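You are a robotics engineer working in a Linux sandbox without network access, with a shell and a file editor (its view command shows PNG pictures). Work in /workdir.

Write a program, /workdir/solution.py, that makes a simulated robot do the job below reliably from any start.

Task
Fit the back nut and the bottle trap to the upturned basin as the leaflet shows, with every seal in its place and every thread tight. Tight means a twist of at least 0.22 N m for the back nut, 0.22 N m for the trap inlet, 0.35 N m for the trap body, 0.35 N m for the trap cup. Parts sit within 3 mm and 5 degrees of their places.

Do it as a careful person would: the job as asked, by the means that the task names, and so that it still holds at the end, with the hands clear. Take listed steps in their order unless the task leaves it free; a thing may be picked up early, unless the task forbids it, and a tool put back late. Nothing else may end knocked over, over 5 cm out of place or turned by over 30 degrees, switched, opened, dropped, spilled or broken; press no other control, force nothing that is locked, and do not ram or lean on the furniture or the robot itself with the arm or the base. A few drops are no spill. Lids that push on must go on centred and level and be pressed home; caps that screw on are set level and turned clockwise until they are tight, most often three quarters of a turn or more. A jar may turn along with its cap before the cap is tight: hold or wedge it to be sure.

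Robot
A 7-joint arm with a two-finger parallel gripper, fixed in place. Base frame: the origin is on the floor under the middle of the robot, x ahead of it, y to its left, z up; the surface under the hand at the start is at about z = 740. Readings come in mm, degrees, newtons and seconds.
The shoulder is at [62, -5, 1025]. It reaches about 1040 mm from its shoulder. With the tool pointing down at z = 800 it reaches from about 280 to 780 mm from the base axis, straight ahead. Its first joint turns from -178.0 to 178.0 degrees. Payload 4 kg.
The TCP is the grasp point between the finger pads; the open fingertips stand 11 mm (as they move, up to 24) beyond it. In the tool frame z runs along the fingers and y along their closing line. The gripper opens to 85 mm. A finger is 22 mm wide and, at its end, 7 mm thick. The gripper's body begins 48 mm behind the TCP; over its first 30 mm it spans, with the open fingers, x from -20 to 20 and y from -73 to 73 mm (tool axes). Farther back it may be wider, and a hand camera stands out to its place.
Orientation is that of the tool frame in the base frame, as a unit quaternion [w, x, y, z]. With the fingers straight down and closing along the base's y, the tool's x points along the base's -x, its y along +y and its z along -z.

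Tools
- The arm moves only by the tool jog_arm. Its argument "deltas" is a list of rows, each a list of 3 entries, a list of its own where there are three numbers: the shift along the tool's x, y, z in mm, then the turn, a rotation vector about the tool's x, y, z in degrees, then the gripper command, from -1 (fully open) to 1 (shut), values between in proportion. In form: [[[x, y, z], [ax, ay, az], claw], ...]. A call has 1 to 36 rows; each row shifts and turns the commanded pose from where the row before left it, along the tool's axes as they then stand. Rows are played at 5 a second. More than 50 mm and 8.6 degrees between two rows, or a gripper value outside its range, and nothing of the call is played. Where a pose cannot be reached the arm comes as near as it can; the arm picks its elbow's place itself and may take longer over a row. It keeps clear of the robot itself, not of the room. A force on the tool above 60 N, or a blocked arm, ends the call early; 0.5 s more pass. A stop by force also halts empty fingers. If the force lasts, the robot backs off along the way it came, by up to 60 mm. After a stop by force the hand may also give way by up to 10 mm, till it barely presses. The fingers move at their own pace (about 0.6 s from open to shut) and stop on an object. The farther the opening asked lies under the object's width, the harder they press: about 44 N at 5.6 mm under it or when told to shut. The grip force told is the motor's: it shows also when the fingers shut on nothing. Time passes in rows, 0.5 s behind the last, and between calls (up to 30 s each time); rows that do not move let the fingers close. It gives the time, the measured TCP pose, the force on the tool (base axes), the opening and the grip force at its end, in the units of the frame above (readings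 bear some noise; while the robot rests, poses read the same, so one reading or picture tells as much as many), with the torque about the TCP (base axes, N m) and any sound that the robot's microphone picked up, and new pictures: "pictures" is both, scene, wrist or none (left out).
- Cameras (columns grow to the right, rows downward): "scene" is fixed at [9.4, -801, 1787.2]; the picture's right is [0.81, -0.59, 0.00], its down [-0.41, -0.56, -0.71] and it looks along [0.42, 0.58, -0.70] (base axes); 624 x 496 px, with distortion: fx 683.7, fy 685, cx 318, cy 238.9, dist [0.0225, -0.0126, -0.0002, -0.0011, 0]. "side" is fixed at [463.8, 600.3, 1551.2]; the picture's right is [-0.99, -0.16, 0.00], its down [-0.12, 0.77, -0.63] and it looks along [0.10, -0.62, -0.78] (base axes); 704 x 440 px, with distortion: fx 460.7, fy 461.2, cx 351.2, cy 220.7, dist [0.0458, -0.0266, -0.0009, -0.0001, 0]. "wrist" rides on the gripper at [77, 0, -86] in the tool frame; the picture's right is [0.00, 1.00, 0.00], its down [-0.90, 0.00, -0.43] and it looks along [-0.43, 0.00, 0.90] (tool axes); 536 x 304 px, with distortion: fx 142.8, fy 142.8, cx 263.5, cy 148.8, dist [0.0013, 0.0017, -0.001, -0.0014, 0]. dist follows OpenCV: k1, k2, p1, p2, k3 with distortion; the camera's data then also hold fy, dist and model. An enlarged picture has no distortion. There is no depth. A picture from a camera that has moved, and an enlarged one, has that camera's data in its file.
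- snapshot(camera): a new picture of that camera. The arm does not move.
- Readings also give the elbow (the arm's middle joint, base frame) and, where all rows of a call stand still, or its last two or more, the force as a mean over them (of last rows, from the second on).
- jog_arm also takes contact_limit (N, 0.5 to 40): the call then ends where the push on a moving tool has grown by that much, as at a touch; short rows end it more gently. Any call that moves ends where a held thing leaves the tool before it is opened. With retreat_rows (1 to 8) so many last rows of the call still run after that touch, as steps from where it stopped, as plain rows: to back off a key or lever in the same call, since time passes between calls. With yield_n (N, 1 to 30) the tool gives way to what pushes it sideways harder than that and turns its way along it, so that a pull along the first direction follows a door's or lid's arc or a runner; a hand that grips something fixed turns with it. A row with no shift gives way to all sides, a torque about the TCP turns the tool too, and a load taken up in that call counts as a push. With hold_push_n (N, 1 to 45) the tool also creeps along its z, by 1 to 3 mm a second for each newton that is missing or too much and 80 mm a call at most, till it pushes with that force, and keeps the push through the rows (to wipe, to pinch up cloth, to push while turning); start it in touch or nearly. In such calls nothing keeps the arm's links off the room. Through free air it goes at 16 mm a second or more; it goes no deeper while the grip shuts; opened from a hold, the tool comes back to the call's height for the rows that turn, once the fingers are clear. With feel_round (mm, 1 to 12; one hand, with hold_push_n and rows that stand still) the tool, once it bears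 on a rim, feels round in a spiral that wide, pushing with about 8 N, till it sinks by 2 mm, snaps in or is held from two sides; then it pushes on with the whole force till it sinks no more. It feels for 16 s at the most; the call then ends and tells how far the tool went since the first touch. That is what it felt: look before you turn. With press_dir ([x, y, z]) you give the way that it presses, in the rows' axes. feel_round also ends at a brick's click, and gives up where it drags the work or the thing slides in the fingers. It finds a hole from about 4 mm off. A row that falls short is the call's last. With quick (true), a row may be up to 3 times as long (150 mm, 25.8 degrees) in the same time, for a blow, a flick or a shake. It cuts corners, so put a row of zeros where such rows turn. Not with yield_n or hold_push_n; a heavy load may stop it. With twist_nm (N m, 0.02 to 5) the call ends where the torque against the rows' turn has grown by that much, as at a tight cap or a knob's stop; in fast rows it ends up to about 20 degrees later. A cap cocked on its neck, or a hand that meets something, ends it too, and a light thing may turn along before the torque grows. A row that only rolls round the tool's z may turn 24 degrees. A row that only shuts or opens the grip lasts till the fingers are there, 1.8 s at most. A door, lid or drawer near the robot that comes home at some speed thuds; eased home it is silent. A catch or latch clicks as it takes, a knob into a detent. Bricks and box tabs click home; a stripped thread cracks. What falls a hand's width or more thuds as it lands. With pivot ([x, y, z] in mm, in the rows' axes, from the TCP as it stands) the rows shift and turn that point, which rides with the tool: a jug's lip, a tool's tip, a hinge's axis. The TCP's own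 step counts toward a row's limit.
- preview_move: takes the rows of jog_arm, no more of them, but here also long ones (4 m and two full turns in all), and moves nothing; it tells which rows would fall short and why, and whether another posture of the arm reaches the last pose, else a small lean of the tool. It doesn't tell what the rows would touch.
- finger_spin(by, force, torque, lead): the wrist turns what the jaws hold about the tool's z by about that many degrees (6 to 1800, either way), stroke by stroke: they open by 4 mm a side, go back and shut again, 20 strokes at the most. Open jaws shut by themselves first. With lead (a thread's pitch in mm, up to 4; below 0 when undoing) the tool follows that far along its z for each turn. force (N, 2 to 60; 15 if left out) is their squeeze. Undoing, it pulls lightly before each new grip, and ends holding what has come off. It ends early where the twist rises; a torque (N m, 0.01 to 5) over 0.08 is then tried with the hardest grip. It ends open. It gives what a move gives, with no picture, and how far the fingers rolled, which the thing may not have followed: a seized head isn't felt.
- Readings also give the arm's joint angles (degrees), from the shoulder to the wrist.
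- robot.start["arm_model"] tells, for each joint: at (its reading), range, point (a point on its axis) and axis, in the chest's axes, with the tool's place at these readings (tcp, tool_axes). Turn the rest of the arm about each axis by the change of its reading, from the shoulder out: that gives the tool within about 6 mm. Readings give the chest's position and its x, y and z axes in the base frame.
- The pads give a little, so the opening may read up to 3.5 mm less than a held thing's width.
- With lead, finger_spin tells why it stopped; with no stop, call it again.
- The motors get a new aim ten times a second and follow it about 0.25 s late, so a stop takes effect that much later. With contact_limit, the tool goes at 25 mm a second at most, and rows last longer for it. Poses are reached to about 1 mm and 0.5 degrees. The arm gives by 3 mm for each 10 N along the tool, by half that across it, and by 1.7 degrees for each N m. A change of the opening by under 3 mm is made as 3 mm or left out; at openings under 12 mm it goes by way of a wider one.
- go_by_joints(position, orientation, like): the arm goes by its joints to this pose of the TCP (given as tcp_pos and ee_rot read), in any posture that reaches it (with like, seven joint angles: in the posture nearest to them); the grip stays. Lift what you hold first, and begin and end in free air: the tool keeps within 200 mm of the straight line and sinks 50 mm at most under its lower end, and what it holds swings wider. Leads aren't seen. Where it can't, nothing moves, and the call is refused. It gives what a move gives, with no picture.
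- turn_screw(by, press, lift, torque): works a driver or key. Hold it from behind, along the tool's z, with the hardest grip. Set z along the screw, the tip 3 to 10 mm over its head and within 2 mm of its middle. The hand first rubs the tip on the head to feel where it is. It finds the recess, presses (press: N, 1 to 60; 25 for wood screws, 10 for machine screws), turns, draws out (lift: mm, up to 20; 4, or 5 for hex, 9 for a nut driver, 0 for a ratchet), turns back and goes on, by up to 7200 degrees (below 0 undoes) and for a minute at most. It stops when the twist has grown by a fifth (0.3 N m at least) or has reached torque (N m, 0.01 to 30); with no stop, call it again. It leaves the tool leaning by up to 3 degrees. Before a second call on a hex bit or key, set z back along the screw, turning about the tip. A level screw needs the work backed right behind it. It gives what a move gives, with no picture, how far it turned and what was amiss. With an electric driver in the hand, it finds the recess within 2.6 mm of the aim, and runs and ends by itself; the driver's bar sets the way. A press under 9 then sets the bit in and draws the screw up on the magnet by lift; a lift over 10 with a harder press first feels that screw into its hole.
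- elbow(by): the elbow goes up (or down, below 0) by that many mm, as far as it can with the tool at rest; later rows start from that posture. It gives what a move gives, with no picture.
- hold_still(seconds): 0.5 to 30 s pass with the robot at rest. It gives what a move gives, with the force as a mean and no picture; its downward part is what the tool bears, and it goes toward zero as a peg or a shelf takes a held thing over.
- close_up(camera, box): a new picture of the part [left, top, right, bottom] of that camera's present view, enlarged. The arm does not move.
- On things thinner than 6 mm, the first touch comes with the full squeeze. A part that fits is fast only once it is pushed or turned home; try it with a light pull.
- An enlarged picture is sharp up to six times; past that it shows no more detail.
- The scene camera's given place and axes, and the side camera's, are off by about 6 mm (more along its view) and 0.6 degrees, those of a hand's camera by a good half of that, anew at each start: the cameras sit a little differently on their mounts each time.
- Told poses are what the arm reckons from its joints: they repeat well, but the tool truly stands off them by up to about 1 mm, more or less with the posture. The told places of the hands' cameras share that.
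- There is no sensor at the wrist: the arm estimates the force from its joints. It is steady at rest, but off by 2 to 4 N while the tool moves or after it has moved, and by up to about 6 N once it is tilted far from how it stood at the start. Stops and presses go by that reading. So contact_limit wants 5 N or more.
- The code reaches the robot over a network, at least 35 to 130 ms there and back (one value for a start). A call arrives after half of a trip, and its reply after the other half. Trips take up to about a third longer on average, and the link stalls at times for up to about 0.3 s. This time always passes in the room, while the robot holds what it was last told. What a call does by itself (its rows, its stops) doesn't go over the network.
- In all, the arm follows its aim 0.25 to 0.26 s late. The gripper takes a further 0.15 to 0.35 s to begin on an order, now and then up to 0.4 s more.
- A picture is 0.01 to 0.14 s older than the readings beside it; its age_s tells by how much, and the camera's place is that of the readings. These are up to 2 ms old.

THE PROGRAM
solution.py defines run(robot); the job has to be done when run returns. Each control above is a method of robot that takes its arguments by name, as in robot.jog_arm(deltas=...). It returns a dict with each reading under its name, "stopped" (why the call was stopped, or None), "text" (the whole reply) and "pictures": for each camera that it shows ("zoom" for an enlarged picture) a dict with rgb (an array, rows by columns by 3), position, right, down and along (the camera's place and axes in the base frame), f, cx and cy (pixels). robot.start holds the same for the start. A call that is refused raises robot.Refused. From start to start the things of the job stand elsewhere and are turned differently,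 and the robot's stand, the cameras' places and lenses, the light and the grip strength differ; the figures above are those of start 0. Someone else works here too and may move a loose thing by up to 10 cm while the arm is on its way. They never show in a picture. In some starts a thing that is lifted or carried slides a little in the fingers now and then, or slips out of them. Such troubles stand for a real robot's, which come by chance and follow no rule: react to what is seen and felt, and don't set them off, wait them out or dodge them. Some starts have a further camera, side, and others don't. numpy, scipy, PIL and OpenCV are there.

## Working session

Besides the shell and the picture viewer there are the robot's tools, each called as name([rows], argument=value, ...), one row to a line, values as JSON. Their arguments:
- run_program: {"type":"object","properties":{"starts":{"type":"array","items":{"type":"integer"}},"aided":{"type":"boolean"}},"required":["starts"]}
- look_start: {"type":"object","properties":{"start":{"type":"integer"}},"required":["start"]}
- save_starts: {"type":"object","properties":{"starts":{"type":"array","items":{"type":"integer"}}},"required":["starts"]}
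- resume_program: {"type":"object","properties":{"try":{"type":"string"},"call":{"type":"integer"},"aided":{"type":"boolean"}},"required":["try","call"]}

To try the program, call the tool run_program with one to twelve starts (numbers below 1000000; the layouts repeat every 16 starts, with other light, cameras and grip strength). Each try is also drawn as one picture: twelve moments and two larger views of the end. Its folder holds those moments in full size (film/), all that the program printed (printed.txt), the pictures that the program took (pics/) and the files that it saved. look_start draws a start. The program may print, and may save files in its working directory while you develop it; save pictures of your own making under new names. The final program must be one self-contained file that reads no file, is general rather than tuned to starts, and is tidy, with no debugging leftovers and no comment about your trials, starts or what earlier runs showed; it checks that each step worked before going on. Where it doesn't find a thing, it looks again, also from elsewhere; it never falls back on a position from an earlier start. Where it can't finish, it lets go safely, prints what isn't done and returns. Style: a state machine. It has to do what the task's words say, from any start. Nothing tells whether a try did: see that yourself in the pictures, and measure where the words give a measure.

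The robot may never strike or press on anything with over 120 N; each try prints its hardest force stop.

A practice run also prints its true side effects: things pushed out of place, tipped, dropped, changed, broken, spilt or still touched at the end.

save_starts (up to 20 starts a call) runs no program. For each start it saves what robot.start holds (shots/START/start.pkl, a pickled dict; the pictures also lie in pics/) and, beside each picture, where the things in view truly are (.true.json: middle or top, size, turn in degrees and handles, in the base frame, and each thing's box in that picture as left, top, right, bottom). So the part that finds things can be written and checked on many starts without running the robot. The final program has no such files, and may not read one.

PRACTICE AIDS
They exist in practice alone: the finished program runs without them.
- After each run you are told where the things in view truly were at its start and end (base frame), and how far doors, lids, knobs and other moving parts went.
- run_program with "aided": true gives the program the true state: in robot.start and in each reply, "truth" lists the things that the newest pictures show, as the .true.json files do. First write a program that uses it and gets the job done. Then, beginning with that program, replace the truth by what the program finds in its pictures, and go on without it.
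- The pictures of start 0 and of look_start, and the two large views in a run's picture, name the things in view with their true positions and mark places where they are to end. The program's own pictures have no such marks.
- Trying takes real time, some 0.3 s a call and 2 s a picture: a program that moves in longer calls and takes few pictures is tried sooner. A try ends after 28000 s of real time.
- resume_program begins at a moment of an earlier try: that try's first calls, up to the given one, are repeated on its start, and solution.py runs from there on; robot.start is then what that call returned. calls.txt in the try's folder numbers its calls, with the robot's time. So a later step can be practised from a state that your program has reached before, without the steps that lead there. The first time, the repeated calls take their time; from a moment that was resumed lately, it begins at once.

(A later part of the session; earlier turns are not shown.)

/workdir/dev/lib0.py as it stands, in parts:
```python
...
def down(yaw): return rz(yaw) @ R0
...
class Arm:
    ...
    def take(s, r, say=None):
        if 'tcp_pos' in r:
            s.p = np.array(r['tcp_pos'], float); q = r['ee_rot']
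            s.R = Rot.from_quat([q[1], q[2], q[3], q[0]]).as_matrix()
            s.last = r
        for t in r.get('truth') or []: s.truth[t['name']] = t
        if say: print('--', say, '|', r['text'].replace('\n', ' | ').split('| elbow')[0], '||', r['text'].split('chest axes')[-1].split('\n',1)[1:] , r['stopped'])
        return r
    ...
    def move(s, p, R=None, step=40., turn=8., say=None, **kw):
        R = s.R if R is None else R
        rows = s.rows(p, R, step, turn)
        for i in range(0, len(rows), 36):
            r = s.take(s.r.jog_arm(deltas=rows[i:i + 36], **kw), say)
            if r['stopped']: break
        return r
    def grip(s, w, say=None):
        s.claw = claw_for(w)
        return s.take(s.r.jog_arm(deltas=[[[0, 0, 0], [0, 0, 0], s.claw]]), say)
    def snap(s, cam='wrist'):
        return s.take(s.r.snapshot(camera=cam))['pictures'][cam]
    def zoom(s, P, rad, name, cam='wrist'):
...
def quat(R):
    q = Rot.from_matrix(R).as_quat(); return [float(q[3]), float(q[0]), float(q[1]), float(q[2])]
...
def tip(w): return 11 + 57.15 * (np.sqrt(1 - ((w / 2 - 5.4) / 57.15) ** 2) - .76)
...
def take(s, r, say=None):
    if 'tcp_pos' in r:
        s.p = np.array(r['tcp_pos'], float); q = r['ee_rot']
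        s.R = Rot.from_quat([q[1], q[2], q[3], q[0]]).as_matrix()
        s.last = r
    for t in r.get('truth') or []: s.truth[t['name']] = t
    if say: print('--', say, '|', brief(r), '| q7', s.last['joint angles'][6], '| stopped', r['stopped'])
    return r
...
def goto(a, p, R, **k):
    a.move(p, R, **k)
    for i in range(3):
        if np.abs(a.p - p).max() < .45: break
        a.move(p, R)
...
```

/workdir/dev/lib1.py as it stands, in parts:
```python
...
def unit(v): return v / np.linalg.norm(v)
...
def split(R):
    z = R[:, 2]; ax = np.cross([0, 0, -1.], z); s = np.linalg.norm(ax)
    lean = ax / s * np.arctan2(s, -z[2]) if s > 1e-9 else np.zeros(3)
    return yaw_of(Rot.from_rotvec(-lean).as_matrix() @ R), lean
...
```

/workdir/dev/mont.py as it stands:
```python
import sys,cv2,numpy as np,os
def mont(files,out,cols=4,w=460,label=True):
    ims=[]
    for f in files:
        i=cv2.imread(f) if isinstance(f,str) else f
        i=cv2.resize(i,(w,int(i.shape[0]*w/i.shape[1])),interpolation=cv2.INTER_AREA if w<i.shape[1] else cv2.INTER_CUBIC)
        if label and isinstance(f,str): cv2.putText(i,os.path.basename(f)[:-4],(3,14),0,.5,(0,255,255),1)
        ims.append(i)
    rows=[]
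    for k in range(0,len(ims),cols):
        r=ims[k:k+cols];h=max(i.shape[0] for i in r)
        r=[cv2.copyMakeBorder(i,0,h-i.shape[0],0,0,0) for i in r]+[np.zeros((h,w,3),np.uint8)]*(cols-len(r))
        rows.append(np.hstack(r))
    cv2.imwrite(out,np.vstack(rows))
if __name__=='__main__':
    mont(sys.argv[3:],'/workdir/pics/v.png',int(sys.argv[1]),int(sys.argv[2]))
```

run_program(starts=[0,10,13,15], aided=true)

```text
start 0: the program ran to its end; ended at 54 s after 45 calls; force stops 0; side effects: none; picture: runs/024_start0/film.png
truly, at the start (base frame, mm): thick black washer middle [571.0, 219.0, 764.0], turned -92.0 degrees; white washer middle [664.0, 316.0, 762.0], turned -92.0 degrees; blue seal middle [475.0, 61.0, 745.0], turned 49.0 degrees; red seal middle [574.0, 319.0, 762.0], turned -92.0 degrees; dip tube middle [512.0, -140.0, 770.0], turned 90.0 degrees; green seal middle [751.0, 213.0, 762.0], turned -92.0 degrees; back nut middle [623.0, 139.0, 747.0], turned 149.0 degrees; trap inlet middle [668.0, -427.0, 763.0], turned -65.0 degrees; trap body middle [571.0, -342.0, 767.0], turned 109.0 degrees; trap cup middle [496.0, -227.0, 764.0], turned -95.0 degrees
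truly, at the end (base frame, mm): thick black washer middle [574.0, 220.0, 764.0], turned -92.0 degrees; white washer middle [667.0, 317.0, 762.0], turned -92.0 degrees; blue seal middle [475.0, 61.0, 745.0], turned 49.0 degrees; red seal middle [589.0, 324.0, 762.0], turned -97.0 degrees; dip tube middle [512.0, -140.0, 770.0], turned 90.0 degrees; green seal middle [765.0, 218.0, 761.0], turned -90.0 degrees; back nut middle [623.0, 139.0, 747.0], turned 149.0 degrees; trap inlet middle [668.0, -427.0, 763.0], turned -65.0 degrees; trap body middle [571.0, -342.0, 767.0], turned 109.0 degrees; trap cup middle [496.0, -227.0, 764.0], turned -95.0 degrees; seal board middle [665.0, 267.0, 751.0], turned -92.0 degrees; leaflet middle [976.0, -61.0, 873.0], turned -97.0 degrees
red phi35 touch -1.5 in [+1 +0 z762 t0] h755.2 up [+3 +2 z765 t8] shut 0.0/35.4 [+13 +5 z762 t19] lift 0.0/35.2 [+13 +5 z762 t19] hold 0.0/35.0 [+13 +5 z762 t19] back [+13 +5 z762 t19]
gre phi35 touch -1.7 in [+1 +0 z762 t0] h754.8 up [+3 +1 z765 t6] shut 0.0/35.2 [+14 +5 z761 t15] lift 0.0/35.5 [+14 +5 z761 t15] hold 0.0/34.8 [+14 +5 z761 t15] back [+14 +5 z761 t15]

start 10: the program ran to its end; ended at 83 s after 62 calls; force stops 0; side effects: none; picture: runs/024_start10/film.png
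truly, at the start (base frame, mm): thick black washer middle [449.0, 172.0, 764.0], turned -100.0 degrees; white washer middle [555.0, 255.0, 762.0], turned -100.0 degrees; blue seal middle [450.0, 12.0, 745.0], turned -148.0 degrees; red seal middle [466.0, 270.0, 762.0], turned -100.0 degrees; dip tube middle [668.0, -401.0, 770.0], turned 3.0 degrees; green seal middle [627.0, 142.0, 762.0], turned -100.0 degrees; back nut middle [708.0, 219.0, 754.0], turned 31.0 degrees; trap inlet middle [486.0, -385.0, 763.0], turned 157.0 degrees; trap body middle [671.0, -492.0, 767.0], turned -94.0 degrees; trap cup middle [601.0, -321.0, 764.0], turned 169.0 degrees
truly, at the end (base frame, mm): thick black washer middle [455.0, 171.0, 764.0], turned -98.0 degrees; white washer middle [559.0, 257.0, 762.0], turned -98.0 degrees; blue seal middle [450.0, 12.0, 745.0], turned -148.0 degrees; red seal middle [482.0, 271.0, 762.0], turned -117.0 degrees; dip tube middle [668.0, -401.0, 770.0], turned 3.0 degrees; green seal middle [636.0, 145.0, 762.0], turned -97.0 degrees; back nut middle [711.0, 221.0, 754.0], turned 27.0 degrees; trap inlet middle [486.0, -385.0, 763.0], turned 157.0 degrees; trap body middle [671.0, -492.0, 767.0], turned -94.0 degrees; trap cup middle [601.0, -321.0, 764.0], turned 169.0 degrees; seal board middle [552.0, 207.0, 751.0], turned -98.0 degrees; leaflet middle [882.0, -69.0, 873.0], turned -92.0 degrees
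red phi35 touch -1.4 in [+0 +0 z762 t0] h755.4 up [+4 +2 z763 t6] shut 0.0/29.6 [+13 +1 z761 t19] lift 0.0/29.2 [+13 +1 z762 t19] hold 0.0/29.9 [+13 +1 z762 t19] back [+13 +1 z762 t19]
gre phi35 touch -1.3 in [+1 +0 z762 t0] h755.7 up [+3 +0 z762 t0] shut 0.0/29.8 [+4 +1 z762 t0] lift 0.0/30.1 [+4 +1 z762 t0] hold 0.0/29.8 [+4 +1 z762 t0] back [+4 +1 z762 t0]
gre phi35 touch -1.5 in [+3 +2 z762 t0] h755.6 up [+3 +2 z762 t0] shut 0.0/29.2 [+5 +2 z762 t0] lift 0.0/29.7 [+5 +2 z762 t0] hold 0.0/29.3 [+5 +2 z762 t0] back [+5 +2 z762 t0]

start 13: the program ran to its end; ended at 89 s after 63 calls; force stops 0; side effects: none; picture: runs/024_start13/film.png
truly, at the start (base frame, mm): thick black washer middle [484.0, 77.0, 764.0], turned -86.0 degrees; white washer middle [566.0, 184.0, 762.0], turned -86.0 degrees; blue seal middle [490.0, 284.0, 745.0], turned 96.0 degrees; red seal middle [477.0, 177.0, 762.0], turned -86.0 degrees; dip tube middle [627.0, -290.0, 770.0], turned -141.0 degrees; green seal middle [664.0, 91.0, 762.0], turned -86.0 degrees; back nut middle [721.0, 324.0, 747.0], turned 135.0 degrees; trap inlet middle [491.0, -83.0, 763.0], turned -65.0 degrees; trap body middle [660.0, -375.0, 767.0], turned -179.0 degrees; trap cup middle [461.0, -174.0, 764.0], turned -178.0 degrees; seal board middle [570.0, 134.0, 751.0], turned -86.0 degrees
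truly, at the end (base frame, mm): thick black washer middle [493.0, 77.0, 764.0], turned -85.0 degrees; white washer middle [573.0, 185.0, 762.0], turned -85.0 degrees; blue seal middle [490.0, 284.0, 745.0], turned 96.0 degrees; red seal middle [496.0, 181.0, 762.0], turned -87.0 degrees; dip tube middle [627.0, -290.0, 770.0], turned -141.0 degrees; green seal middle [675.0, 94.0, 762.0], turned -82.0 degrees; back nut middle [721.0, 324.0, 747.0], turned 135.0 degrees; trap inlet middle [491.0, -83.0, 763.0], turned -65.0 degrees; trap body middle [660.0, -375.0, 767.0], turned -179.0 degrees; trap cup middle [461.0, -174.0, 764.0], turned -178.0 degrees; seal board middle [579.0, 135.0, 751.0], turned -85.0 degrees; leaflet middle [957.0, -76.0, 873.0], turned -94.0 degrees
red phi35 touch -1.4 in [+0 +0 z762 t0] h755.0 up [+3 +1 z765 t9] shut 0.0/16.0 [+11 +4 z763 t12] lift 0.0/16.0 [+11 +4 z762 t20] hold 0.0/16.2 [+11 +4 z762 t20] back [+11 +4 z762 t20]
gre phi35 touch -1.7 in [+0 +0 z762 t0] h754.9 up [+3 +1 z762 t0] shut 0.0/18.3 [+5 +2 z762 t0] lift 0.0/17.4 [+5 +2 z762 t0] hold 0.0/17.8 [+5 +2 z762 t0] back [+5 +2 z762 t0]
gre phi35 touch -1.2 in [+3 +0 z762 t0] h755.7 up [+4 +1 z762 t0] shut 0.0/17.9 [+5 +1 z762 t0] lift 0.0/18.0 [+5 +1 z762 t0] hold 0.0/17.7 [+5 +1 z762 t0] back [+5 +1 z762 t0]

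start 15: the program ran to its end; ended at 106 s after 79 calls; force stops 0; side effects: none; picture: runs/024_start15/film.png
truly, at the start (base frame, mm): thick black washer middle [614.0, 200.0, 764.0], turned -88.0 degrees; white washer middle [701.0, 303.0, 762.0], turned -88.0 degrees; blue seal middle [529.0, 130.0, 745.0], turned -118.0 degrees; red seal middle [611.0, 300.0, 762.0], turned -88.0 degrees; dip tube middle [750.0, -193.0, 770.0], turned 76.0 degrees; green seal middle [794.0, 206.0, 762.0], turned -88.0 degrees; back nut middle [666.0, 411.0, 747.0], turned -74.0 degrees; trap inlet middle [658.0, -192.0, 763.0], turned 81.0 degrees; trap body middle [524.0, -140.0, 767.0], turned -18.0 degrees; trap cup middle [630.0, -313.0, 764.0], turned -94.0 degrees
truly, at the end (base frame, mm): thick black washer middle [629.0, 206.0, 764.0], turned -89.0 degrees; white washer middle [716.0, 307.0, 762.0], turned -88.0 degrees; blue seal middle [529.0, 130.0, 745.0], turned -118.0 degrees; red seal middle [633.0, 309.0, 763.0], turned -85.0 degrees; dip tube middle [750.0, -193.0, 770.0], turned 76.0 degrees; green seal middle [811.0, 211.0, 762.0], turned -89.0 degrees; back nut middle [666.0, 411.0, 747.0], turned -74.0 degrees; trap inlet middle [658.0, -192.0, 763.0], turned 81.0 degrees; trap body middle [524.0, -140.0, 767.0], turned -18.0 degrees; trap cup middle [630.0, -313.0, 764.0], turned -94.0 degrees; seal board middle [718.0, 258.0, 751.0], turned -89.0 degrees; leaflet middle [971.0, 4.0, 873.0], turned -92.0 degrees
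red phi35 touch -1.5 in [+0 +0 z762 t0] h755.1 up [+2 +2 z762 t0] shut 0.0/31.9 [+5 +5 z762 t0] lift 0.0/31.7 [+5 +5 z762 t0] hold 0.0/31.8 [+5 +5 z762 t0] back [+5 +5 z762 t0]
red phi35 touch -1.5 in [+1 +0 z762 t0] h754.9 up [+3 +2 z763 t2] shut 0.0/33.9 [+9 +5 z763 t10] lift 0.0/34.5 [+9 +5 z763 t10] hold 0.0/34.7 [+9 +5 z763 t10] back [+9 +5 z763 t10]
gre phi35 touch -1.8 in [+0 +0 z762 t0] h754.9 up [+3 +2 z765 t6] shut 0.0/34.7 [+4 +2 z762 t0] lift 0.0/35.1 [+4 +2 z762 t0] hold 0.0/35.5 [+4 +2 z762 t0] back [+4 +2 z762 t0]
gre phi35 touch -1.9 in [+6 +2 z762 t0] h754.2 up [+6 +2 z762 t0] shut 0.0/35.6 [+8 +3 z762 t0] lift 0.0/35.5 [+8 +3 z762 t0] hold 0.0/35.1 [+8 +3 z762 t0] back [+8 +3 z762 t0]
```

```bash
cd /workdir; python dev/mont.py 3 536 runs/024_start0/red0[abc].png runs/024_start0/green0[abc].png runs/024_start13/green0[abc].png runs/024_start15/red0[abc].png
```

```text
(no output)
```

View /workdir/pics/v.png

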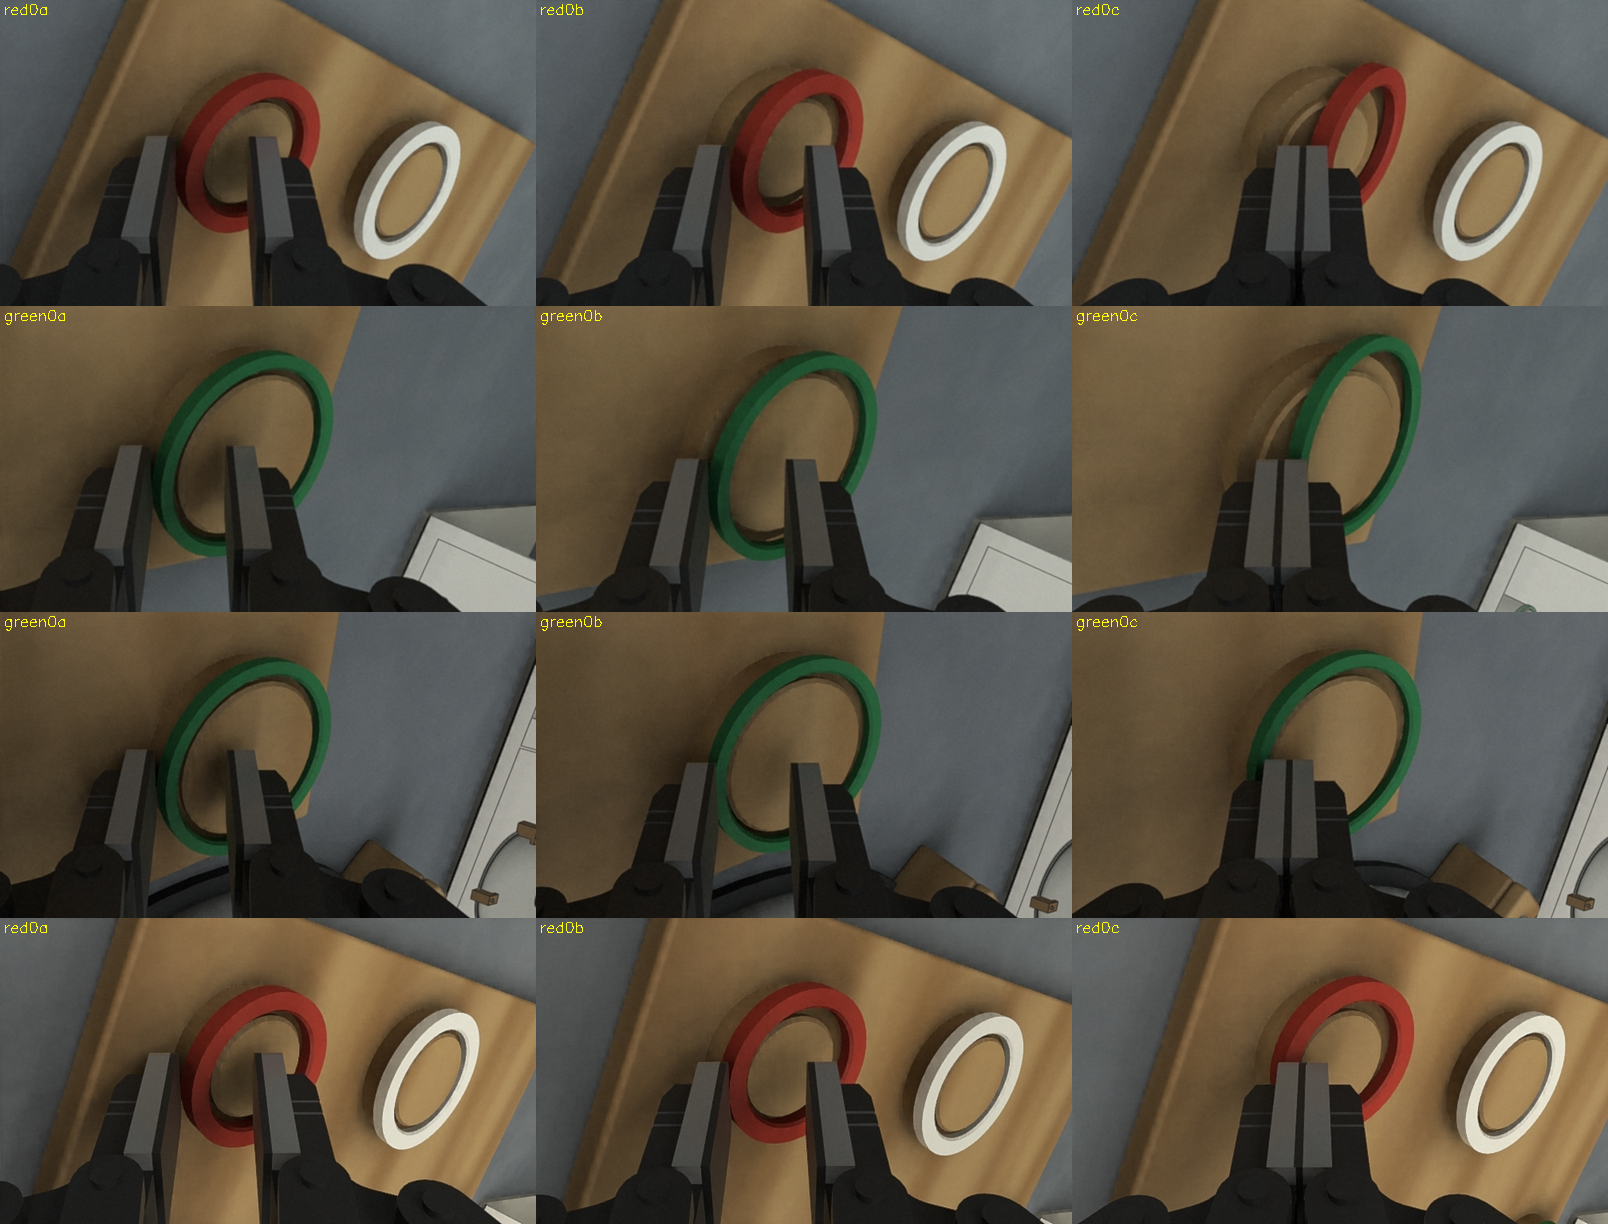

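```bash
cd /workdir; cat > dev/e17.py <<'EOF'
Z=np.array([0,0,1.])
def wg(r): return '%.1f/%.1f'%(r['grip_width'],r['grip_force'])+(' STOP('+r['stopped'][17:45]+')' if r['stopped'] else '')
def st(a,n,c): t=a.truth[n]; return '[%+d %+d z%d t%d]'%(t['centre'][0]-c[0],t['centre'][1]-c[1],t['centre'][2],t['tilt'])
def path(a,pts,R,step):
    rows=[]; p=a.p.copy()
    for q in pts:
        k=max(1,int(np.ceil(np.linalg.norm(q-p)/step))); rows+=[[list(map(float,a.R.T@(q-p)/k)),[0,0,0],a.claw]]*k; p=q
    return a.take(a.r.jog_arm(deltas=rows))
def scoop(a,n,rp,phi,N):
    c=np.array(a.truth[n]['centre'])*[1,1,0]; d=-unit(c); ph=np.radians(phi); w=30
    z=-(np.cos(ph)*Z+np.sin(ph)*d); e=-np.cos(ph)*d+np.sin(ph)*Z; R=np.c_[np.cross(e,z),e,z]
    P=lambda r,h: c+d*r+Z*h+e*w/2-z*tip(w)
    a.grip(w); a.move(P(rp+6,800),R); goto(a,P(rp+6,756.5),R,step=10)
    path(a,[P(rp-1,756.5),P(rp-3.5,761),P(rp-7,764.5),P(rp-12,765)],R,1.5); a.move(P(rp,790),R); a.zoom(c+Z*762,40,N+'a')
    return '%s phi%d %s'%(n[:3],phi,st(a,n,c)),c
def pinch(a,n,ro,ri,h,d,zt,N,touch=False):
    t=a.truth[n]; c=np.array(t['centre']); th=np.radians(t['tilt']); mid=(ro+np.sqrt(ri**2-121))/2
    g=c+d*mid*np.cos(th)+Z*(mid*np.sin(th)-h/2+zt); R=np.c_[np.cross(-d,-Z),-d,-Z]
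    lean=np.radians(max(0,(np.hypot(g[0],g[1])-740)/4)); R=Rot.from_rotvec(np.cross(d,-Z)*lean).as_matrix()@R
    p=g-R[:,2]*tip(16)
    a.grip(17); a.move(p+Z*25,R)
    if touch: a.move(p+Z*6,R); a.move(p-Z*5,R,step=2,contact_limit=5)
    else: goto(a,p,R,step=8)
    r=a.grip(0); a.zoom(c,40,N+'b'); s=' | pinch tip %.1f %s %s'%(a.p[2]-tip(16),wg(r),st(a,n,c))
    r=a.move(a.p+Z*40,R,step=10); r=a.take(a.r.hold_still(seconds=3)); a.zoom(c+Z*40,40,N+'c'); s+=' lift %s %s'%(wg(r),st(a,n,c))
    return s, a.truth[n]['centre'][2]>785
def run(robot):
    a = Arm(robot); T=dict(a.truth); k0=int(sum(T['red seal']['centre']))
    a.take(robot.go_by_joints(position=[500,50,950], orientation=quat(down(-90)), like=[7,25,0,75,0,80,83]))
    for n,rp,ro,ri,h in [('red seal',19.75,21.65,17,5),('green seal',26.5,28.6,25,4)]:
        R=down(-90); N=n.split()[0]; c=a.truth[n]['centre']
        a.move([a.p[0],a.p[1],900]); a.move([c[0]-50,c[1],900],R); a.snap()
        for k in range(3):
            s,c=scoop(a,n,rp,[35,45,25][(k+k0)%3],N+str(k)); print(s)
            if a.truth[n]['tilt']>4: break
        d=-unit(c); s,ok=pinch(a,n,ro,ri,h,d,-1,N+'p'); print(s)
        if not ok: continue
        B=np.array(a.truth['seal board']['centre'])+[-10 if h==5 else 30,25*(1 if h==5 else -1),0]; dc=(B-a.truth[n]['centre'])*[1,1,0]
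        a.move(a.p+dc); a.move(a.p-Z*35); a.move(a.p-Z*30,step=2,contact_limit=5); a.grip(17); a.move(a.p+Z*30); a.snap(); print('   flat',st(a,n,B))
        for k in range(2):
            s,ok=pinch(a,n,ro,ri,h,d,0,N+'q%d'%k,True); print(s)
            if ok: a.move(a.p-Z*30); a.move(a.p-Z*15,step=2,contact_limit=5)
            a.grip(17); a.move(a.p+Z*30); a.snap()
EOF
cat dev/lib0.py dev/lib1.py dev/e17.py > solution.py
```

```text
(no output)
```

run_program(starts=[0,10,13,12], aided=true)

```text
start 0: the program ran to its end; ended at 126 s after 106 calls; force stops 0; side effects: none; picture: runs/025_start0/film.png
truly, at the start (base frame, mm): thick black washer middle [571.0, 219.0, 764.0], turned -92.0 degrees; white washer middle [664.0, 316.0, 762.0], turned -92.0 degrees; blue seal middle [475.0, 61.0, 745.0], turned 49.0 degrees; red seal middle [574.0, 319.0, 762.0], turned -92.0 degrees; dip tube middle [512.0, -140.0, 770.0], turned 90.0 degrees; green seal middle [751.0, 213.0, 762.0], turned -92.0 degrees; back nut middle [623.0, 139.0, 747.0], turned 149.0 degrees; trap inlet middle [668.0, -427.0, 763.0], turned -65.0 degrees; trap body middle [571.0, -342.0, 767.0], turned 109.0 degrees; trap cup middle [496.0, -227.0, 764.0], turned -95.0 degrees
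truly, at the end (base frame, mm): thick black washer middle [580.0, 219.0, 764.0], turned -91.0 degrees; white washer middle [672.0, 318.0, 762.0], turned -91.0 degrees; blue seal middle [475.0, 61.0, 745.0], turned 49.0 degrees; red seal middle [659.0, 291.0, 763.0], turned -74.0 degrees; dip tube middle [512.0, -140.0, 770.0], turned 90.0 degrees; green seal middle [701.0, 242.0, 754.0], turned -90.0 degrees; back nut middle [623.0, 139.0, 747.0], turned 149.0 degrees; trap inlet middle [668.0, -427.0, 763.0], turned -65.0 degrees; trap body middle [571.0, -342.0, 767.0], turned 109.0 degrees; trap cup middle [496.0, -227.0, 764.0], turned -95.0 degrees; seal board middle [671.0, 267.0, 751.0], turned -91.0 degrees; leaflet middle [976.0, -61.0, 873.0], turned -97.0 degrees
red phi25 [+5 +16 z761 t19]
 | pinch tip 767.0 4.8/41.2 [+7 -5 z767 t17] lift 4.8/41.1 [+7 -7 z803 t18]
   flat [+1 +0 z763 t25]
 | pinch tip 763.1 0.0/35.3 [-1 -1 z763 t25] lift 0.0/35.9 [-1 -1 z763 t25]
 | pinch tip 762.1 0.0/34.8 [-2 +0 z763 t24] lift 0.0/35.3 [-2 +0 z763 t24]
gre phi25 [+12 +8 z762 t10]
 | pinch tip 762.7 6.4/42.5 [+0 -1 z763 t8] lift 6.4/42.3 [+0 -1 z803 t8]
   flat [+0 +0 z754 t0]
 | pinch tip 751.3 5.9/42.1 [+0 -1 z754 t0] lift 5.9/42.3 [+0 +0 z794 t0]
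 | pinch tip 751.1 5.9/42.5 [+0 +0 z754 t0] lift 5.9/41.8 [+0 +0 z794 t0]

start 10: the program ran to its end; ended at 137 s after 104 calls; force stops 0; side effects: none; picture: runs/025_start10/film.png
truly, at the start (base frame, mm): thick black washer middle [449.0, 172.0, 764.0], turned -100.0 degrees; white washer middle [555.0, 255.0, 762.0], turned -100.0 degrees; blue seal middle [450.0, 12.0, 745.0], turned -148.0 degrees; red seal middle [466.0, 270.0, 762.0], turned -100.0 degrees; dip tube middle [668.0, -401.0, 770.0], turned 3.0 degrees; green seal middle [627.0, 142.0, 762.0], turned -100.0 degrees; back nut middle [708.0, 219.0, 754.0], turned 31.0 degrees; trap inlet middle [486.0, -385.0, 763.0], turned 157.0 degrees; trap body middle [671.0, -492.0, 767.0], turned -94.0 degrees; trap cup middle [601.0, -321.0, 764.0], turned 169.0 degrees
truly, at the end (base frame, mm): thick black washer middle [455.0, 171.0, 764.0], turned -99.0 degrees; white washer middle [561.0, 257.0, 762.0], turned -97.0 degrees; blue seal middle [450.0, 12.0, 745.0], turned -148.0 degrees; red seal middle [543.0, 231.0, 763.0], turned -99.0 degrees; dip tube middle [668.0, -401.0, 770.0], turned 3.0 degrees; green seal middle [583.0, 182.0, 754.0], turned -99.0 degrees; back nut middle [713.0, 220.0, 754.0], turned 27.0 degrees; trap inlet middle [486.0, -385.0, 763.0], turned 157.0 degrees; trap body middle [671.0, -492.0, 767.0], turned -94.0 degrees; trap cup middle [601.0, -321.0, 764.0], turned 169.0 degrees; seal board middle [552.0, 207.0, 751.0], turned -99.0 degrees; leaflet middle [882.0, -69.0, 873.0], turned -92.0 degrees
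red phi45 [+10 +5 z762 t21]
 | pinch tip 764.0 9.6/37.1 [+0 +0 z763 t18] lift 9.6/36.6 [-1 +0 z803 t17]
   flat [+2 +0 z763 t23]
 | pinch tip 761.8 0.0/30.3 [+0 +0 z763 t23] lift 0.0/29.7 [+0 +0 z763 t23]
 | pinch tip 762.8 0.0/30.0 [+0 +0 z763 t23] lift 0.0/29.4 [+0 +0 z763 t23]
gre phi45 [+12 +5 z762 t8]
 | pinch tip 762.7 6.0/35.2 [+1 +0 z764 t6] lift 6.0/35.5 [+0 +0 z803 t6]
   flat [+0 +0 z754 t0]
 | pinch tip 751.5 6.0/34.9 [+0 -1 z754 t0] lift 6.0/35.9 [+0 -1 z794 t1]
 | pinch tip 751.3 6.0/35.5 [+0 +0 z754 t0] lift 6.0/35.4 [+0 +0 z794 t0]

start 13: the program ran to its end; ended at 129 s after 110 calls; force stops 0; side effects: none; picture: runs/025_start13/film.png
truly, at the start (base frame, mm): thick black washer middle [484.0, 77.0, 764.0], turned -86.0 degrees; white washer middle [566.0, 184.0, 762.0], turned -86.0 degrees; blue seal middle [490.0, 284.0, 745.0], turned 96.0 degrees; red seal middle [477.0, 177.0, 762.0], turned -86.0 degrees; dip tube middle [627.0, -290.0, 770.0], turned -141.0 degrees; green seal middle [664.0, 91.0, 762.0], turned -86.0 degrees; back nut middle [721.0, 324.0, 747.0], turned 135.0 degrees; trap inlet middle [491.0, -83.0, 763.0], turned -65.0 degrees; trap body middle [660.0, -375.0, 767.0], turned -179.0 degrees; trap cup middle [461.0, -174.0, 764.0], turned -178.0 degrees; seal board middle [570.0, 134.0, 751.0], turned -86.0 degrees
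truly, at the end (base frame, mm): thick black washer middle [491.0, 78.0, 764.0], turned -85.0 degrees; white washer middle [574.0, 185.0, 762.0], turned -88.0 degrees; blue seal middle [490.0, 284.0, 745.0], turned 96.0 degrees; red seal middle [559.0, 178.0, 766.0], turned -32.0 degrees; dip tube middle [627.0, -290.0, 770.0], turned -141.0 degrees; green seal middle [606.0, 110.0, 754.0], turned -81.0 degrees; back nut middle [721.0, 324.0, 747.0], turned 135.0 degrees; trap inlet middle [491.0, -83.0, 763.0], turned -65.0 degrees; trap body middle [660.0, -375.0, 767.0], turned -179.0 degrees; trap cup middle [461.0, -174.0, 764.0], turned -178.0 degrees; seal board middle [577.0, 135.0, 751.0], turned -85.0 degrees; leaflet middle [957.0, -76.0, 873.0], turned -94.0 degrees
red phi35 [+13 +2 z762 t20]
 | pinch tip 764.3 9.8/22.2 [+0 +1 z762 t18] lift 9.8/21.7 [+1 +0 z802 t18]
   flat [+0 +0 z764 t27]
 | pinch tip 764.5 0.0/17.5 [-10 +16 z768 t26] lift 0.0/16.9 [-10 +17 z766 t0]
 | pinch tip 763.5 9.4/21.9 [+1 +1 z767 t1] lift 9.4/22.1 [+0 +0 z807 t1]
gre phi35 [+13 +4 z762 t15]
 | pinch tip 765.7 6.2/21.2 [+1 +0 z762 t15] lift 6.2/21.1 [+1 +0 z802 t15]
   flat [+0 +0 z754 t0]
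 | pinch tip 751.9 5.9/20.0 [+0 +0 z754 t0] lift 5.9/21.3 [-1 +0 z794 t0]
 | pinch tip 751.4 5.9/20.5 [+0 +0 z754 t0] lift 5.9/21.0 [+0 +0 z794 t0]

start 12: the program ran to its end; ended at 134 s after 105 calls; force stops 0; side effects: none; picture: runs/025_start12/film.png
truly, at the start (base frame, mm): thick black washer middle [492.0, 199.0, 764.0], turned -108.0 degrees; white washer middle [608.0, 268.0, 762.0], turned -108.0 degrees; blue seal middle [404.0, -18.0, 745.0], turned -128.0 degrees; red seal middle [522.0, 295.0, 762.0], turned -108.0 degrees; dip tube middle [653.0, -561.0, 770.0], turned -115.0 degrees; green seal middle [664.0, 145.0, 762.0], turned -108.0 degrees; back nut middle [627.0, 82.0, 747.0], turned 71.0 degrees; trap inlet middle [460.0, -247.0, 763.0], turned 158.0 degrees; trap body middle [710.0, -377.0, 767.0], turned -148.0 degrees; trap cup middle [609.0, -390.0, 764.0], turned 168.0 degrees
truly, at the end (base frame, mm): thick black washer middle [498.0, 201.0, 764.0], turned -107.0 degrees; white washer middle [615.0, 271.0, 762.0], turned -108.0 degrees; blue seal middle [404.0, -18.0, 745.0], turned -128.0 degrees; red seal middle [588.0, 247.0, 762.0], turned -100.0 degrees; dip tube middle [653.0, -561.0, 770.0], turned -115.0 degrees; green seal middle [629.0, 194.0, 754.0], turned -100.0 degrees; back nut middle [561.0, 80.0, 747.0], turned 70.0 degrees; trap inlet middle [460.0, -247.0, 763.0], turned 158.0 degrees; trap body middle [710.0, -377.0, 767.0], turned -148.0 degrees; trap cup middle [609.0, -390.0, 764.0], turned 168.0 degrees; seal board middle [599.0, 222.0, 751.0], turned -107.0 degrees
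red phi45 [+10 +8 z762 t20]
 | pinch tip 764.8 9.6/28.4 [+0 -1 z762 t20] lift 9.6/28.6 [+0 +0 z802 t20]
   flat [+0 +0 z762 t21]
 | pinch tip 761.0 0.0/22.8 [+0 +0 z762 t21] lift 0.0/23.4 [+0 +0 z762 t21]
 | pinch tip 760.9 0.0/23.2 [+0 +0 z762 t21] lift 0.0/24.3 [+0 +0 z762 t21]
gre phi45 [+8 +19 z761 t15]
 | pinch tip 764.9 4.5/25.3 [+3 -7 z762 t16] lift 3.9/25.1 [+3 -9 z801 t19]
   flat [+1 -2 z754 t0]
 | pinch tip 751.7 6.0/27.9 [+0 -1 z754 t0] lift 6.0/27.5 [+0 -1 z793 t0]
 | pinch tip 751.7 6.0/27.2 [+0 -1 z754 t0] lift 6.0/27.6 [+0 -1 z794 t0]
```

```bash
cd /workdir
python - <<'EOF'
import pickle,numpy as np
for s in range(16):
    d=pickle.load(open(f'shots/{s}/start.pkl','rb'))
    print(s,d['tcp_pos'],d['chest position'],d['joint angles'],[(k,v['rgb'].shape[:2],round(v['f']),np.round(v['position']).tolist()) for k,v in d['pictures'].items() if k!='side'])
print(d.keys()); print(d['arm_model']); print({k:(v if k!='rgb' else 0) for k,v in d['pictures']['wrist'].items()})
EOF
python dev/mont.py 4 470 shots/{0,1,2,3,4,5,6,7,8,9,10,11,12,13,14,15}/pics/000_scene.png
```

```text
0 [394.5, 235.7, 1123.7] [-0.2, -0.0, 1024.8] [27.1, 13.5, -10.6, 76.9, 2.4, 89.8, 142.6] [('scene', (496, 624), 684, [9.0, -801.0, 1787.0]), ('wrist', (304, 536), 143, [317.0, 235.0, 1210.0])]
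1 [399.4, -290.8, 1097.8] [0.1, -0.1, 1024.8] [-25.0, 18.8, 23.3, 75.3, -7.3, 87.4, -132.4] [('scene', (496, 624), 684, [-100.0, 868.0, 1627.0]), ('wrist', (304, 536), 143, [323.0, -291.0, 1184.0])]
2 [333.5, 258.0, 1097.2] [0.1, -0.0, 1024.8] [37.8, 8.9, -6.4, 87.3, 1.0, 83.8, 135.9] [('scene', (496, 624), 577, [109.0, -652.0, 1375.0]), ('wrist', (304, 536), 143, [256.0, 258.0, 1184.0])]
3 [459.9, -11.7, 1053.0] [-0.1, 0.2, 1024.8] [125.1, -43.9, 81.1, 92.0, 43.5, 94.7, 137.0] [('scene', (496, 624), 538, [326.0, 528.0, 1592.0]), ('wrist', (304, 536), 143, [383.0, -12.0, 1139.0])]
4 [455.3, -63.9, 1127.6] [-0.1, 0.1, 1024.9] [6.9, 11.9, 21.3, 78.7, -4.3, 90.3, -165.9] [('scene', (496, 624), 543, [249.0, 561.0, 1551.0]), ('wrist', (304, 536), 143, [380.0, -64.0, 1214.0])]
5 [237.0, -292.1, 1131.9] [0.0, -0.1, 1024.8] [-56.5, 3.7, 2.7, 86.9, -0.1, 89.5, -120.8] [('scene', (496, 624), 586, [218.0, -921.0, 1462.0]), ('wrist', (304, 536), 143, [161.0, -292.0, 1218.0])]
6 [470.6, 271.5, 1035.2] [-0.1, 0.1, 1024.6] [22.6, 27.1, -17.6, 74.4, 8.1, 79.7, 140.1] [('scene', (496, 624), 523, [396.0, -668.0, 1628.0]), ('wrist', (304, 536), 143, [393.0, 272.0, 1122.0])]
7 [442.2, -125.8, 1070.7] [0.0, -0.2, 1024.8] [12.6, 14.3, 40.5, 88.4, -9.3, 80.8, -151.4] [('scene', (496, 624), 559, [16.0, -650.0, 1522.0]), ('wrist', (304, 536), 143, [366.0, -125.0, 1157.0])]
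8 [446.8, -309.6, 1062.7] [-0.1, -0.0, 1024.8] [-26.7, 26.0, 20.3, 70.7, -8.7, 84.6, -134.0] [('scene', (496, 624), 516, [230.0, 531.0, 1731.0]), ('wrist', (304, 536), 143, [370.0, -309.0, 1149.0])]
9 [458.9, -25.2, 1034.7] [0.0, -0.0, 1024.9] [125.3, -51.7, 74.8, 94.6, 49.9, 98.9, 131.4] [('scene', (496, 624), 632, [151.0, -683.0, 1491.0]), ('wrist', (304, 536), 143, [383.0, -25.0, 1121.0])]
10 [235.3, -293.6, 1112.4] [0.1, 0.2, 1024.8] [-59.1, 3.8, 0.3, 90.3, 0.0, 85.8, -120.6] [('scene', (496, 624), 565, [-15.0, 498.0, 1431.0]), ('wrist', (304, 536), 143, [158.0, -294.0, 1199.0])]
11 [479.7, -255.8, 1028.5] [-0.1, 0.1, 1024.7] [-14.2, 26.9, 28.2, 77.0, -12.6, 79.0, -137.7] [('scene', (496, 624), 587, [297.0, 692.0, 1391.0]), ('wrist', (304, 536), 143, [403.0, -257.0, 1115.0])]
12 [439.9, -133.9, 1128.4] [0.1, 0.1, 1024.7] [3.9, 12.6, 31.1, 78.4, -6.5, 90.7, -153.4] [('scene', (496, 624), 684, [-90.0, -861.0, 1872.0]), ('wrist', (304, 536), 143, [363.0, -134.0, 1215.0])]
13 [420.4, 185.9, 1121.2] [0.1, -0.3, 1024.8] [-0.6, 16.1, -38.6, 77.4, 10.0, 89.9, 143.2] [('scene', (496, 624), 528, [27.0, -608.0, 1379.0]), ('wrist', (304, 536), 143, [344.0, 187.0, 1208.0])]
14 [326.1, -324.0, 1036.9] [-0.2, -0.1, 1024.7] [-50.3, 16.0, 0.7, 89.3, -0.2, 74.7, -128.9] [('scene', (496, 624), 517, [90.0, 414.0, 1730.0]), ('wrist', (304, 536), 143, [249.0, -325.0, 1123.0])]
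15 [502.2, -117.2, 1028.8] [0.1, -0.2, 1024.9] [13.0, 24.3, 42.4, 84.2, -16.4, 77.8, -149.6] [('scene', (496, 624), 684, [92.0, 948.0, 1644.0]), ('wrist', (304, 536), 143, [426.0, -117.0, 1115.0])]
dict_keys(['stopped', 'text', 'clock', 'tcp_pos', 'ee_rot', 'contact_force', 'moment', 'grip_width', 'grip_force', 'joint angles', 'elbow', 'chest position', 'chest axes', 'pictures', 'arm_model'])
{'at': [12.95, 24.34, 42.43, 84.2, -16.43, 77.81, -149.6], 'range': [[-175.0, 175.0], [-126.0, 126.0], [-175.0, 175.0], [2.0, 145.0], [-175.0, 175.0], [-117.0, 117.0], [-175.0, 175.0]], 'point': [[60.0, 0.0, -128.4], [61.2, -5.2, 0.0], [147.1, 8.0, 191.7], [234.4, 32.9, 381.6], [412.9, -64.8, 335.9], [502.3, -117.1, 313.6], [502.3, -117.2, 146.2]], 'axis': [[0.0, 0.0, 1.0], [-0.2242, 0.9746, 0.0], [-0.4016, -0.0924, -0.9112], [0.4337, 0.8571, -0.278], [-0.8431, 0.4949, 0.2105], [0.5059, 0.8626, -0.0016], [0.0002, 0.0017, 1.0]], 'slides': [False, False, False, False, False, False, False], 'tcp': [502.3, -117.4, 4.1], 'tool_axes': [[-1.0, -0.0002, 0.0002], [-0.0002, 1.0, -0.0017], [-0.0002, -0.0017, -1.0]]}
{'position': array([ 426. , -116.7, 1115.2]), 'right': array([-0.0011,  1.    , -0.0022]), 'down': array([0.9025, 0.0019, 0.4308]), 'along': array([ 0.4308, -0.0015, -0.9025]), 'f': 142.8, 'cx': 263.5, 'cy': 148.8, 'fy': 142.8, 'dist': array([ 0.0013,  0.0017, -0.001 , -0.0014,  0.    ]), 'model': 'radial', 'age_s': 0.112, 'rgb': 0}
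```

View /workdir/pics/v.png

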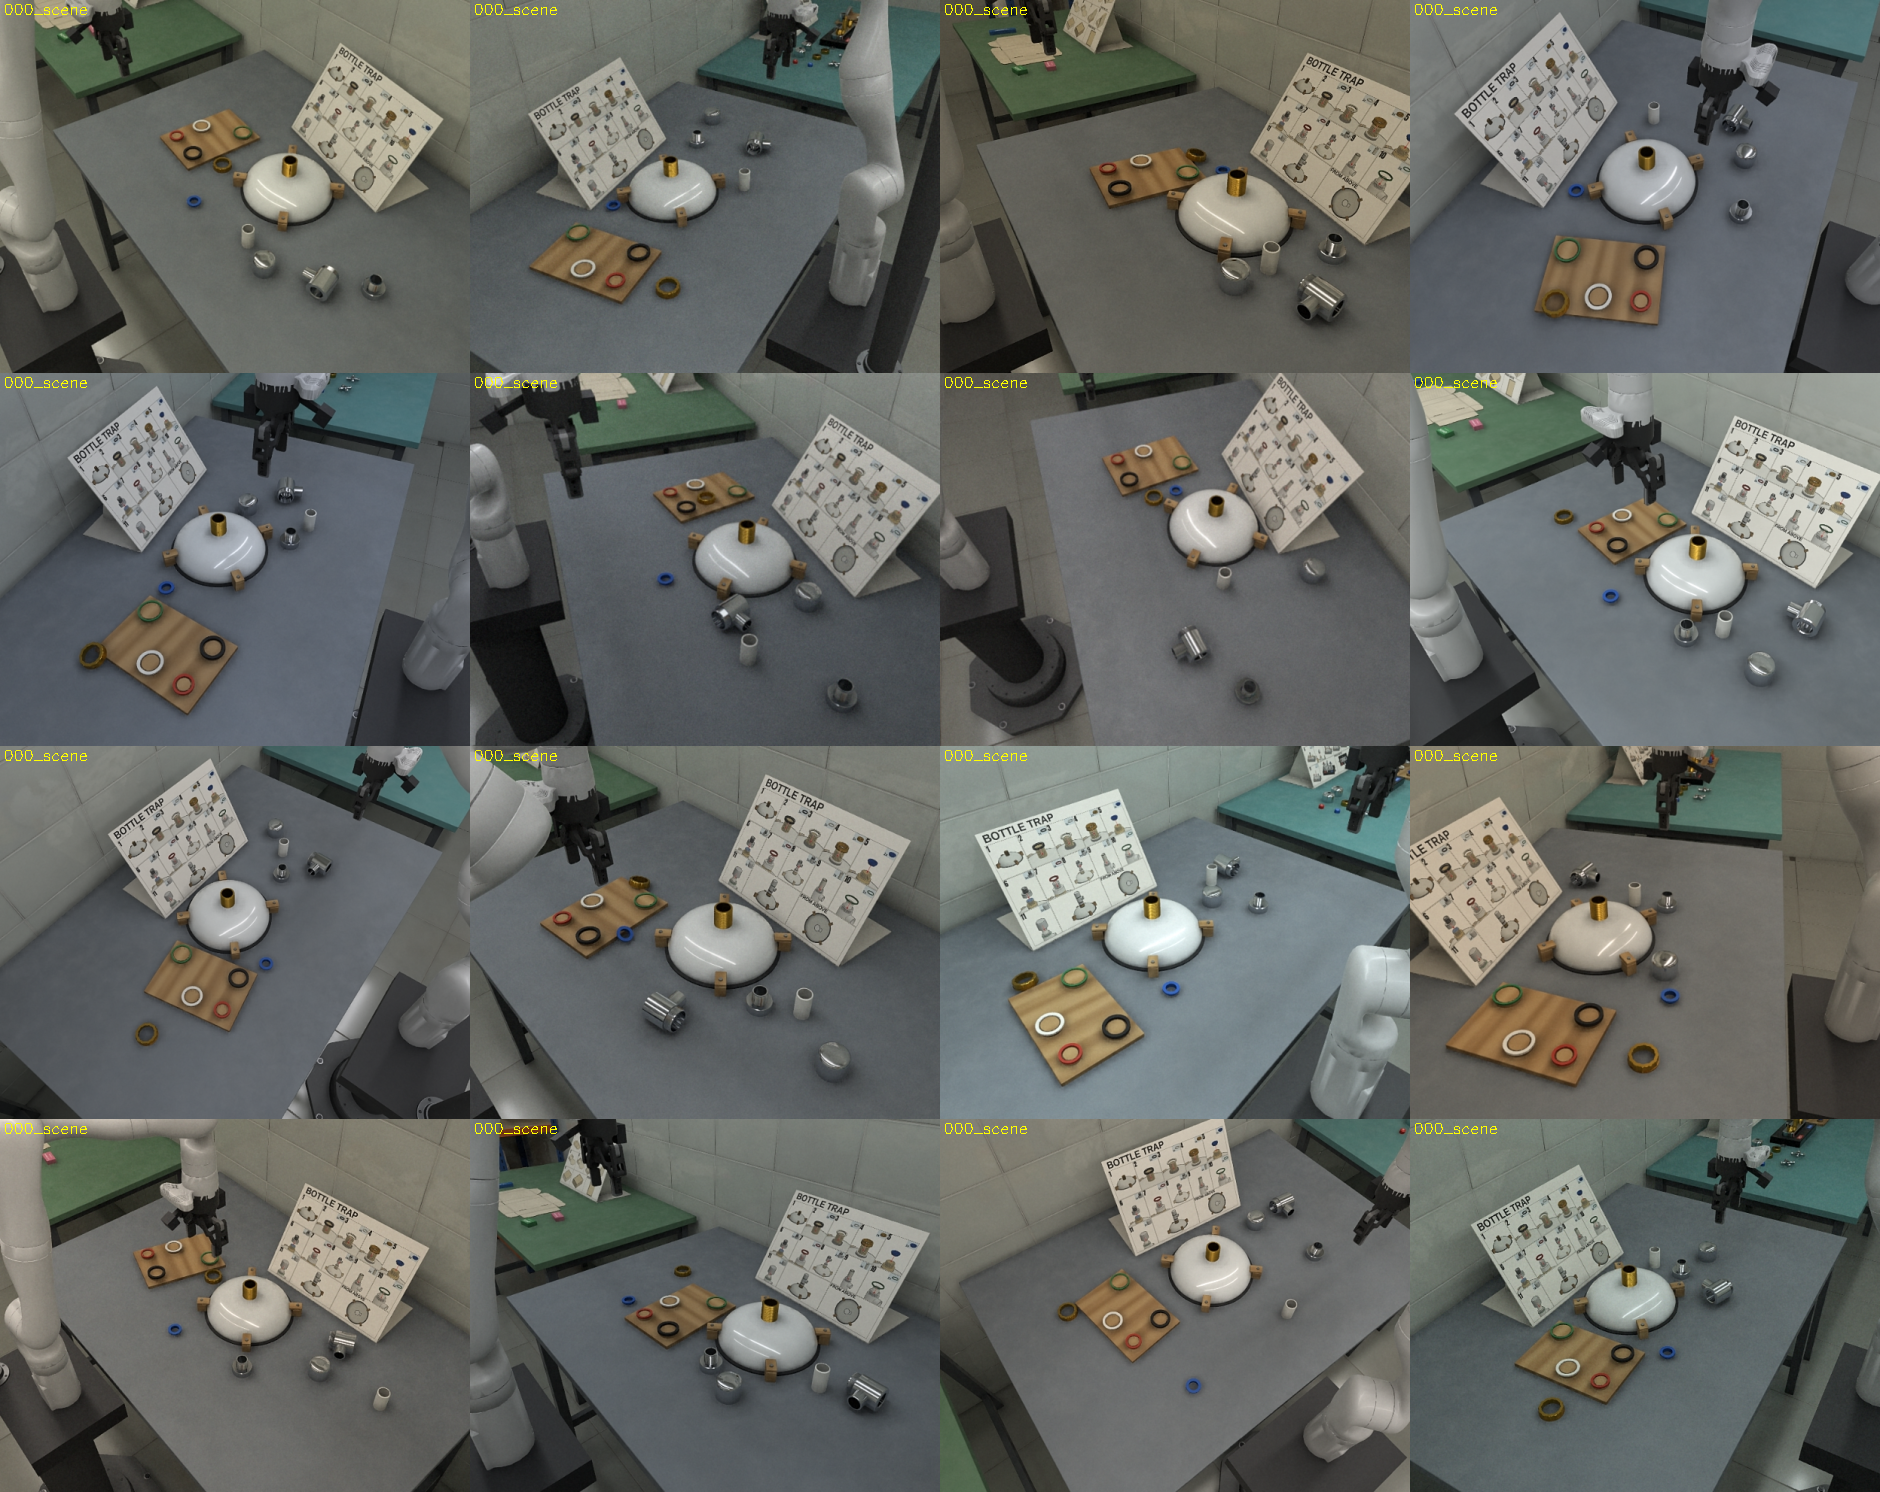

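save_starts(starts=[16,17,18,19,20,21,22,23,24,25,26,27,28,29,30,31])

```text
shots/16: start.pkl, pics/000_scene.true.json, pics/000_wrist.true.json, pics/000_side.true.json
shots/17: start.pkl, pics/000_scene.true.json, pics/000_wrist.true.json, pics/000_side.true.json
shots/18: start.pkl, pics/000_scene.true.json, pics/000_wrist.true.json, pics/000_side.true.json
shots/19: start.pkl, pics/000_scene.true.json, pics/000_wrist.true.json, pics/000_side.true.json
shots/20: start.pkl, pics/000_scene.true.json, pics/000_wrist.true.json, pics/000_side.true.json
shots/21: start.pkl, pics/000_scene.true.json, pics/000_wrist.true.json, pics/000_side.true.json
shots/22: start.pkl, pics/000_scene.true.json, pics/000_wrist.true.json, pics/000_side.true.json
shots/23: start.pkl, pics/000_scene.true.json, pics/000_wrist.true.json, pics/000_side.true.json
shots/24: start.pkl, pics/000_scene.true.json, pics/000_wrist.true.json, pics/000_side.true.json
shots/25: start.pkl, pics/000_scene.true.json, pics/000_wrist.true.json, pics/000_side.true.json
shots/26: start.pkl, pics/000_scene.true.json, pics/000_wrist.true.json, pics/000_side.true.json
shots/27: start.pkl, pics/000_scene.true.json, pics/000_wrist.true.json, pics/000_side.true.json
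shots/28: start.pkl, pics/000_scene.true.json, pics/000_wrist.true.json, pics/000_side.true.json
shots/29: start.pkl, pics/000_scene.true.json, pics/000_wrist.true.json, pics/000_side.true.json
shots/30: start.pkl, pics/000_scene.true.json, pics/000_wrist.true.json, pics/000_side.true.json
shots/31: start.pkl, pics/000_scene.true.json, pics/000_wrist.true.json, pics/000_side.true.json
```

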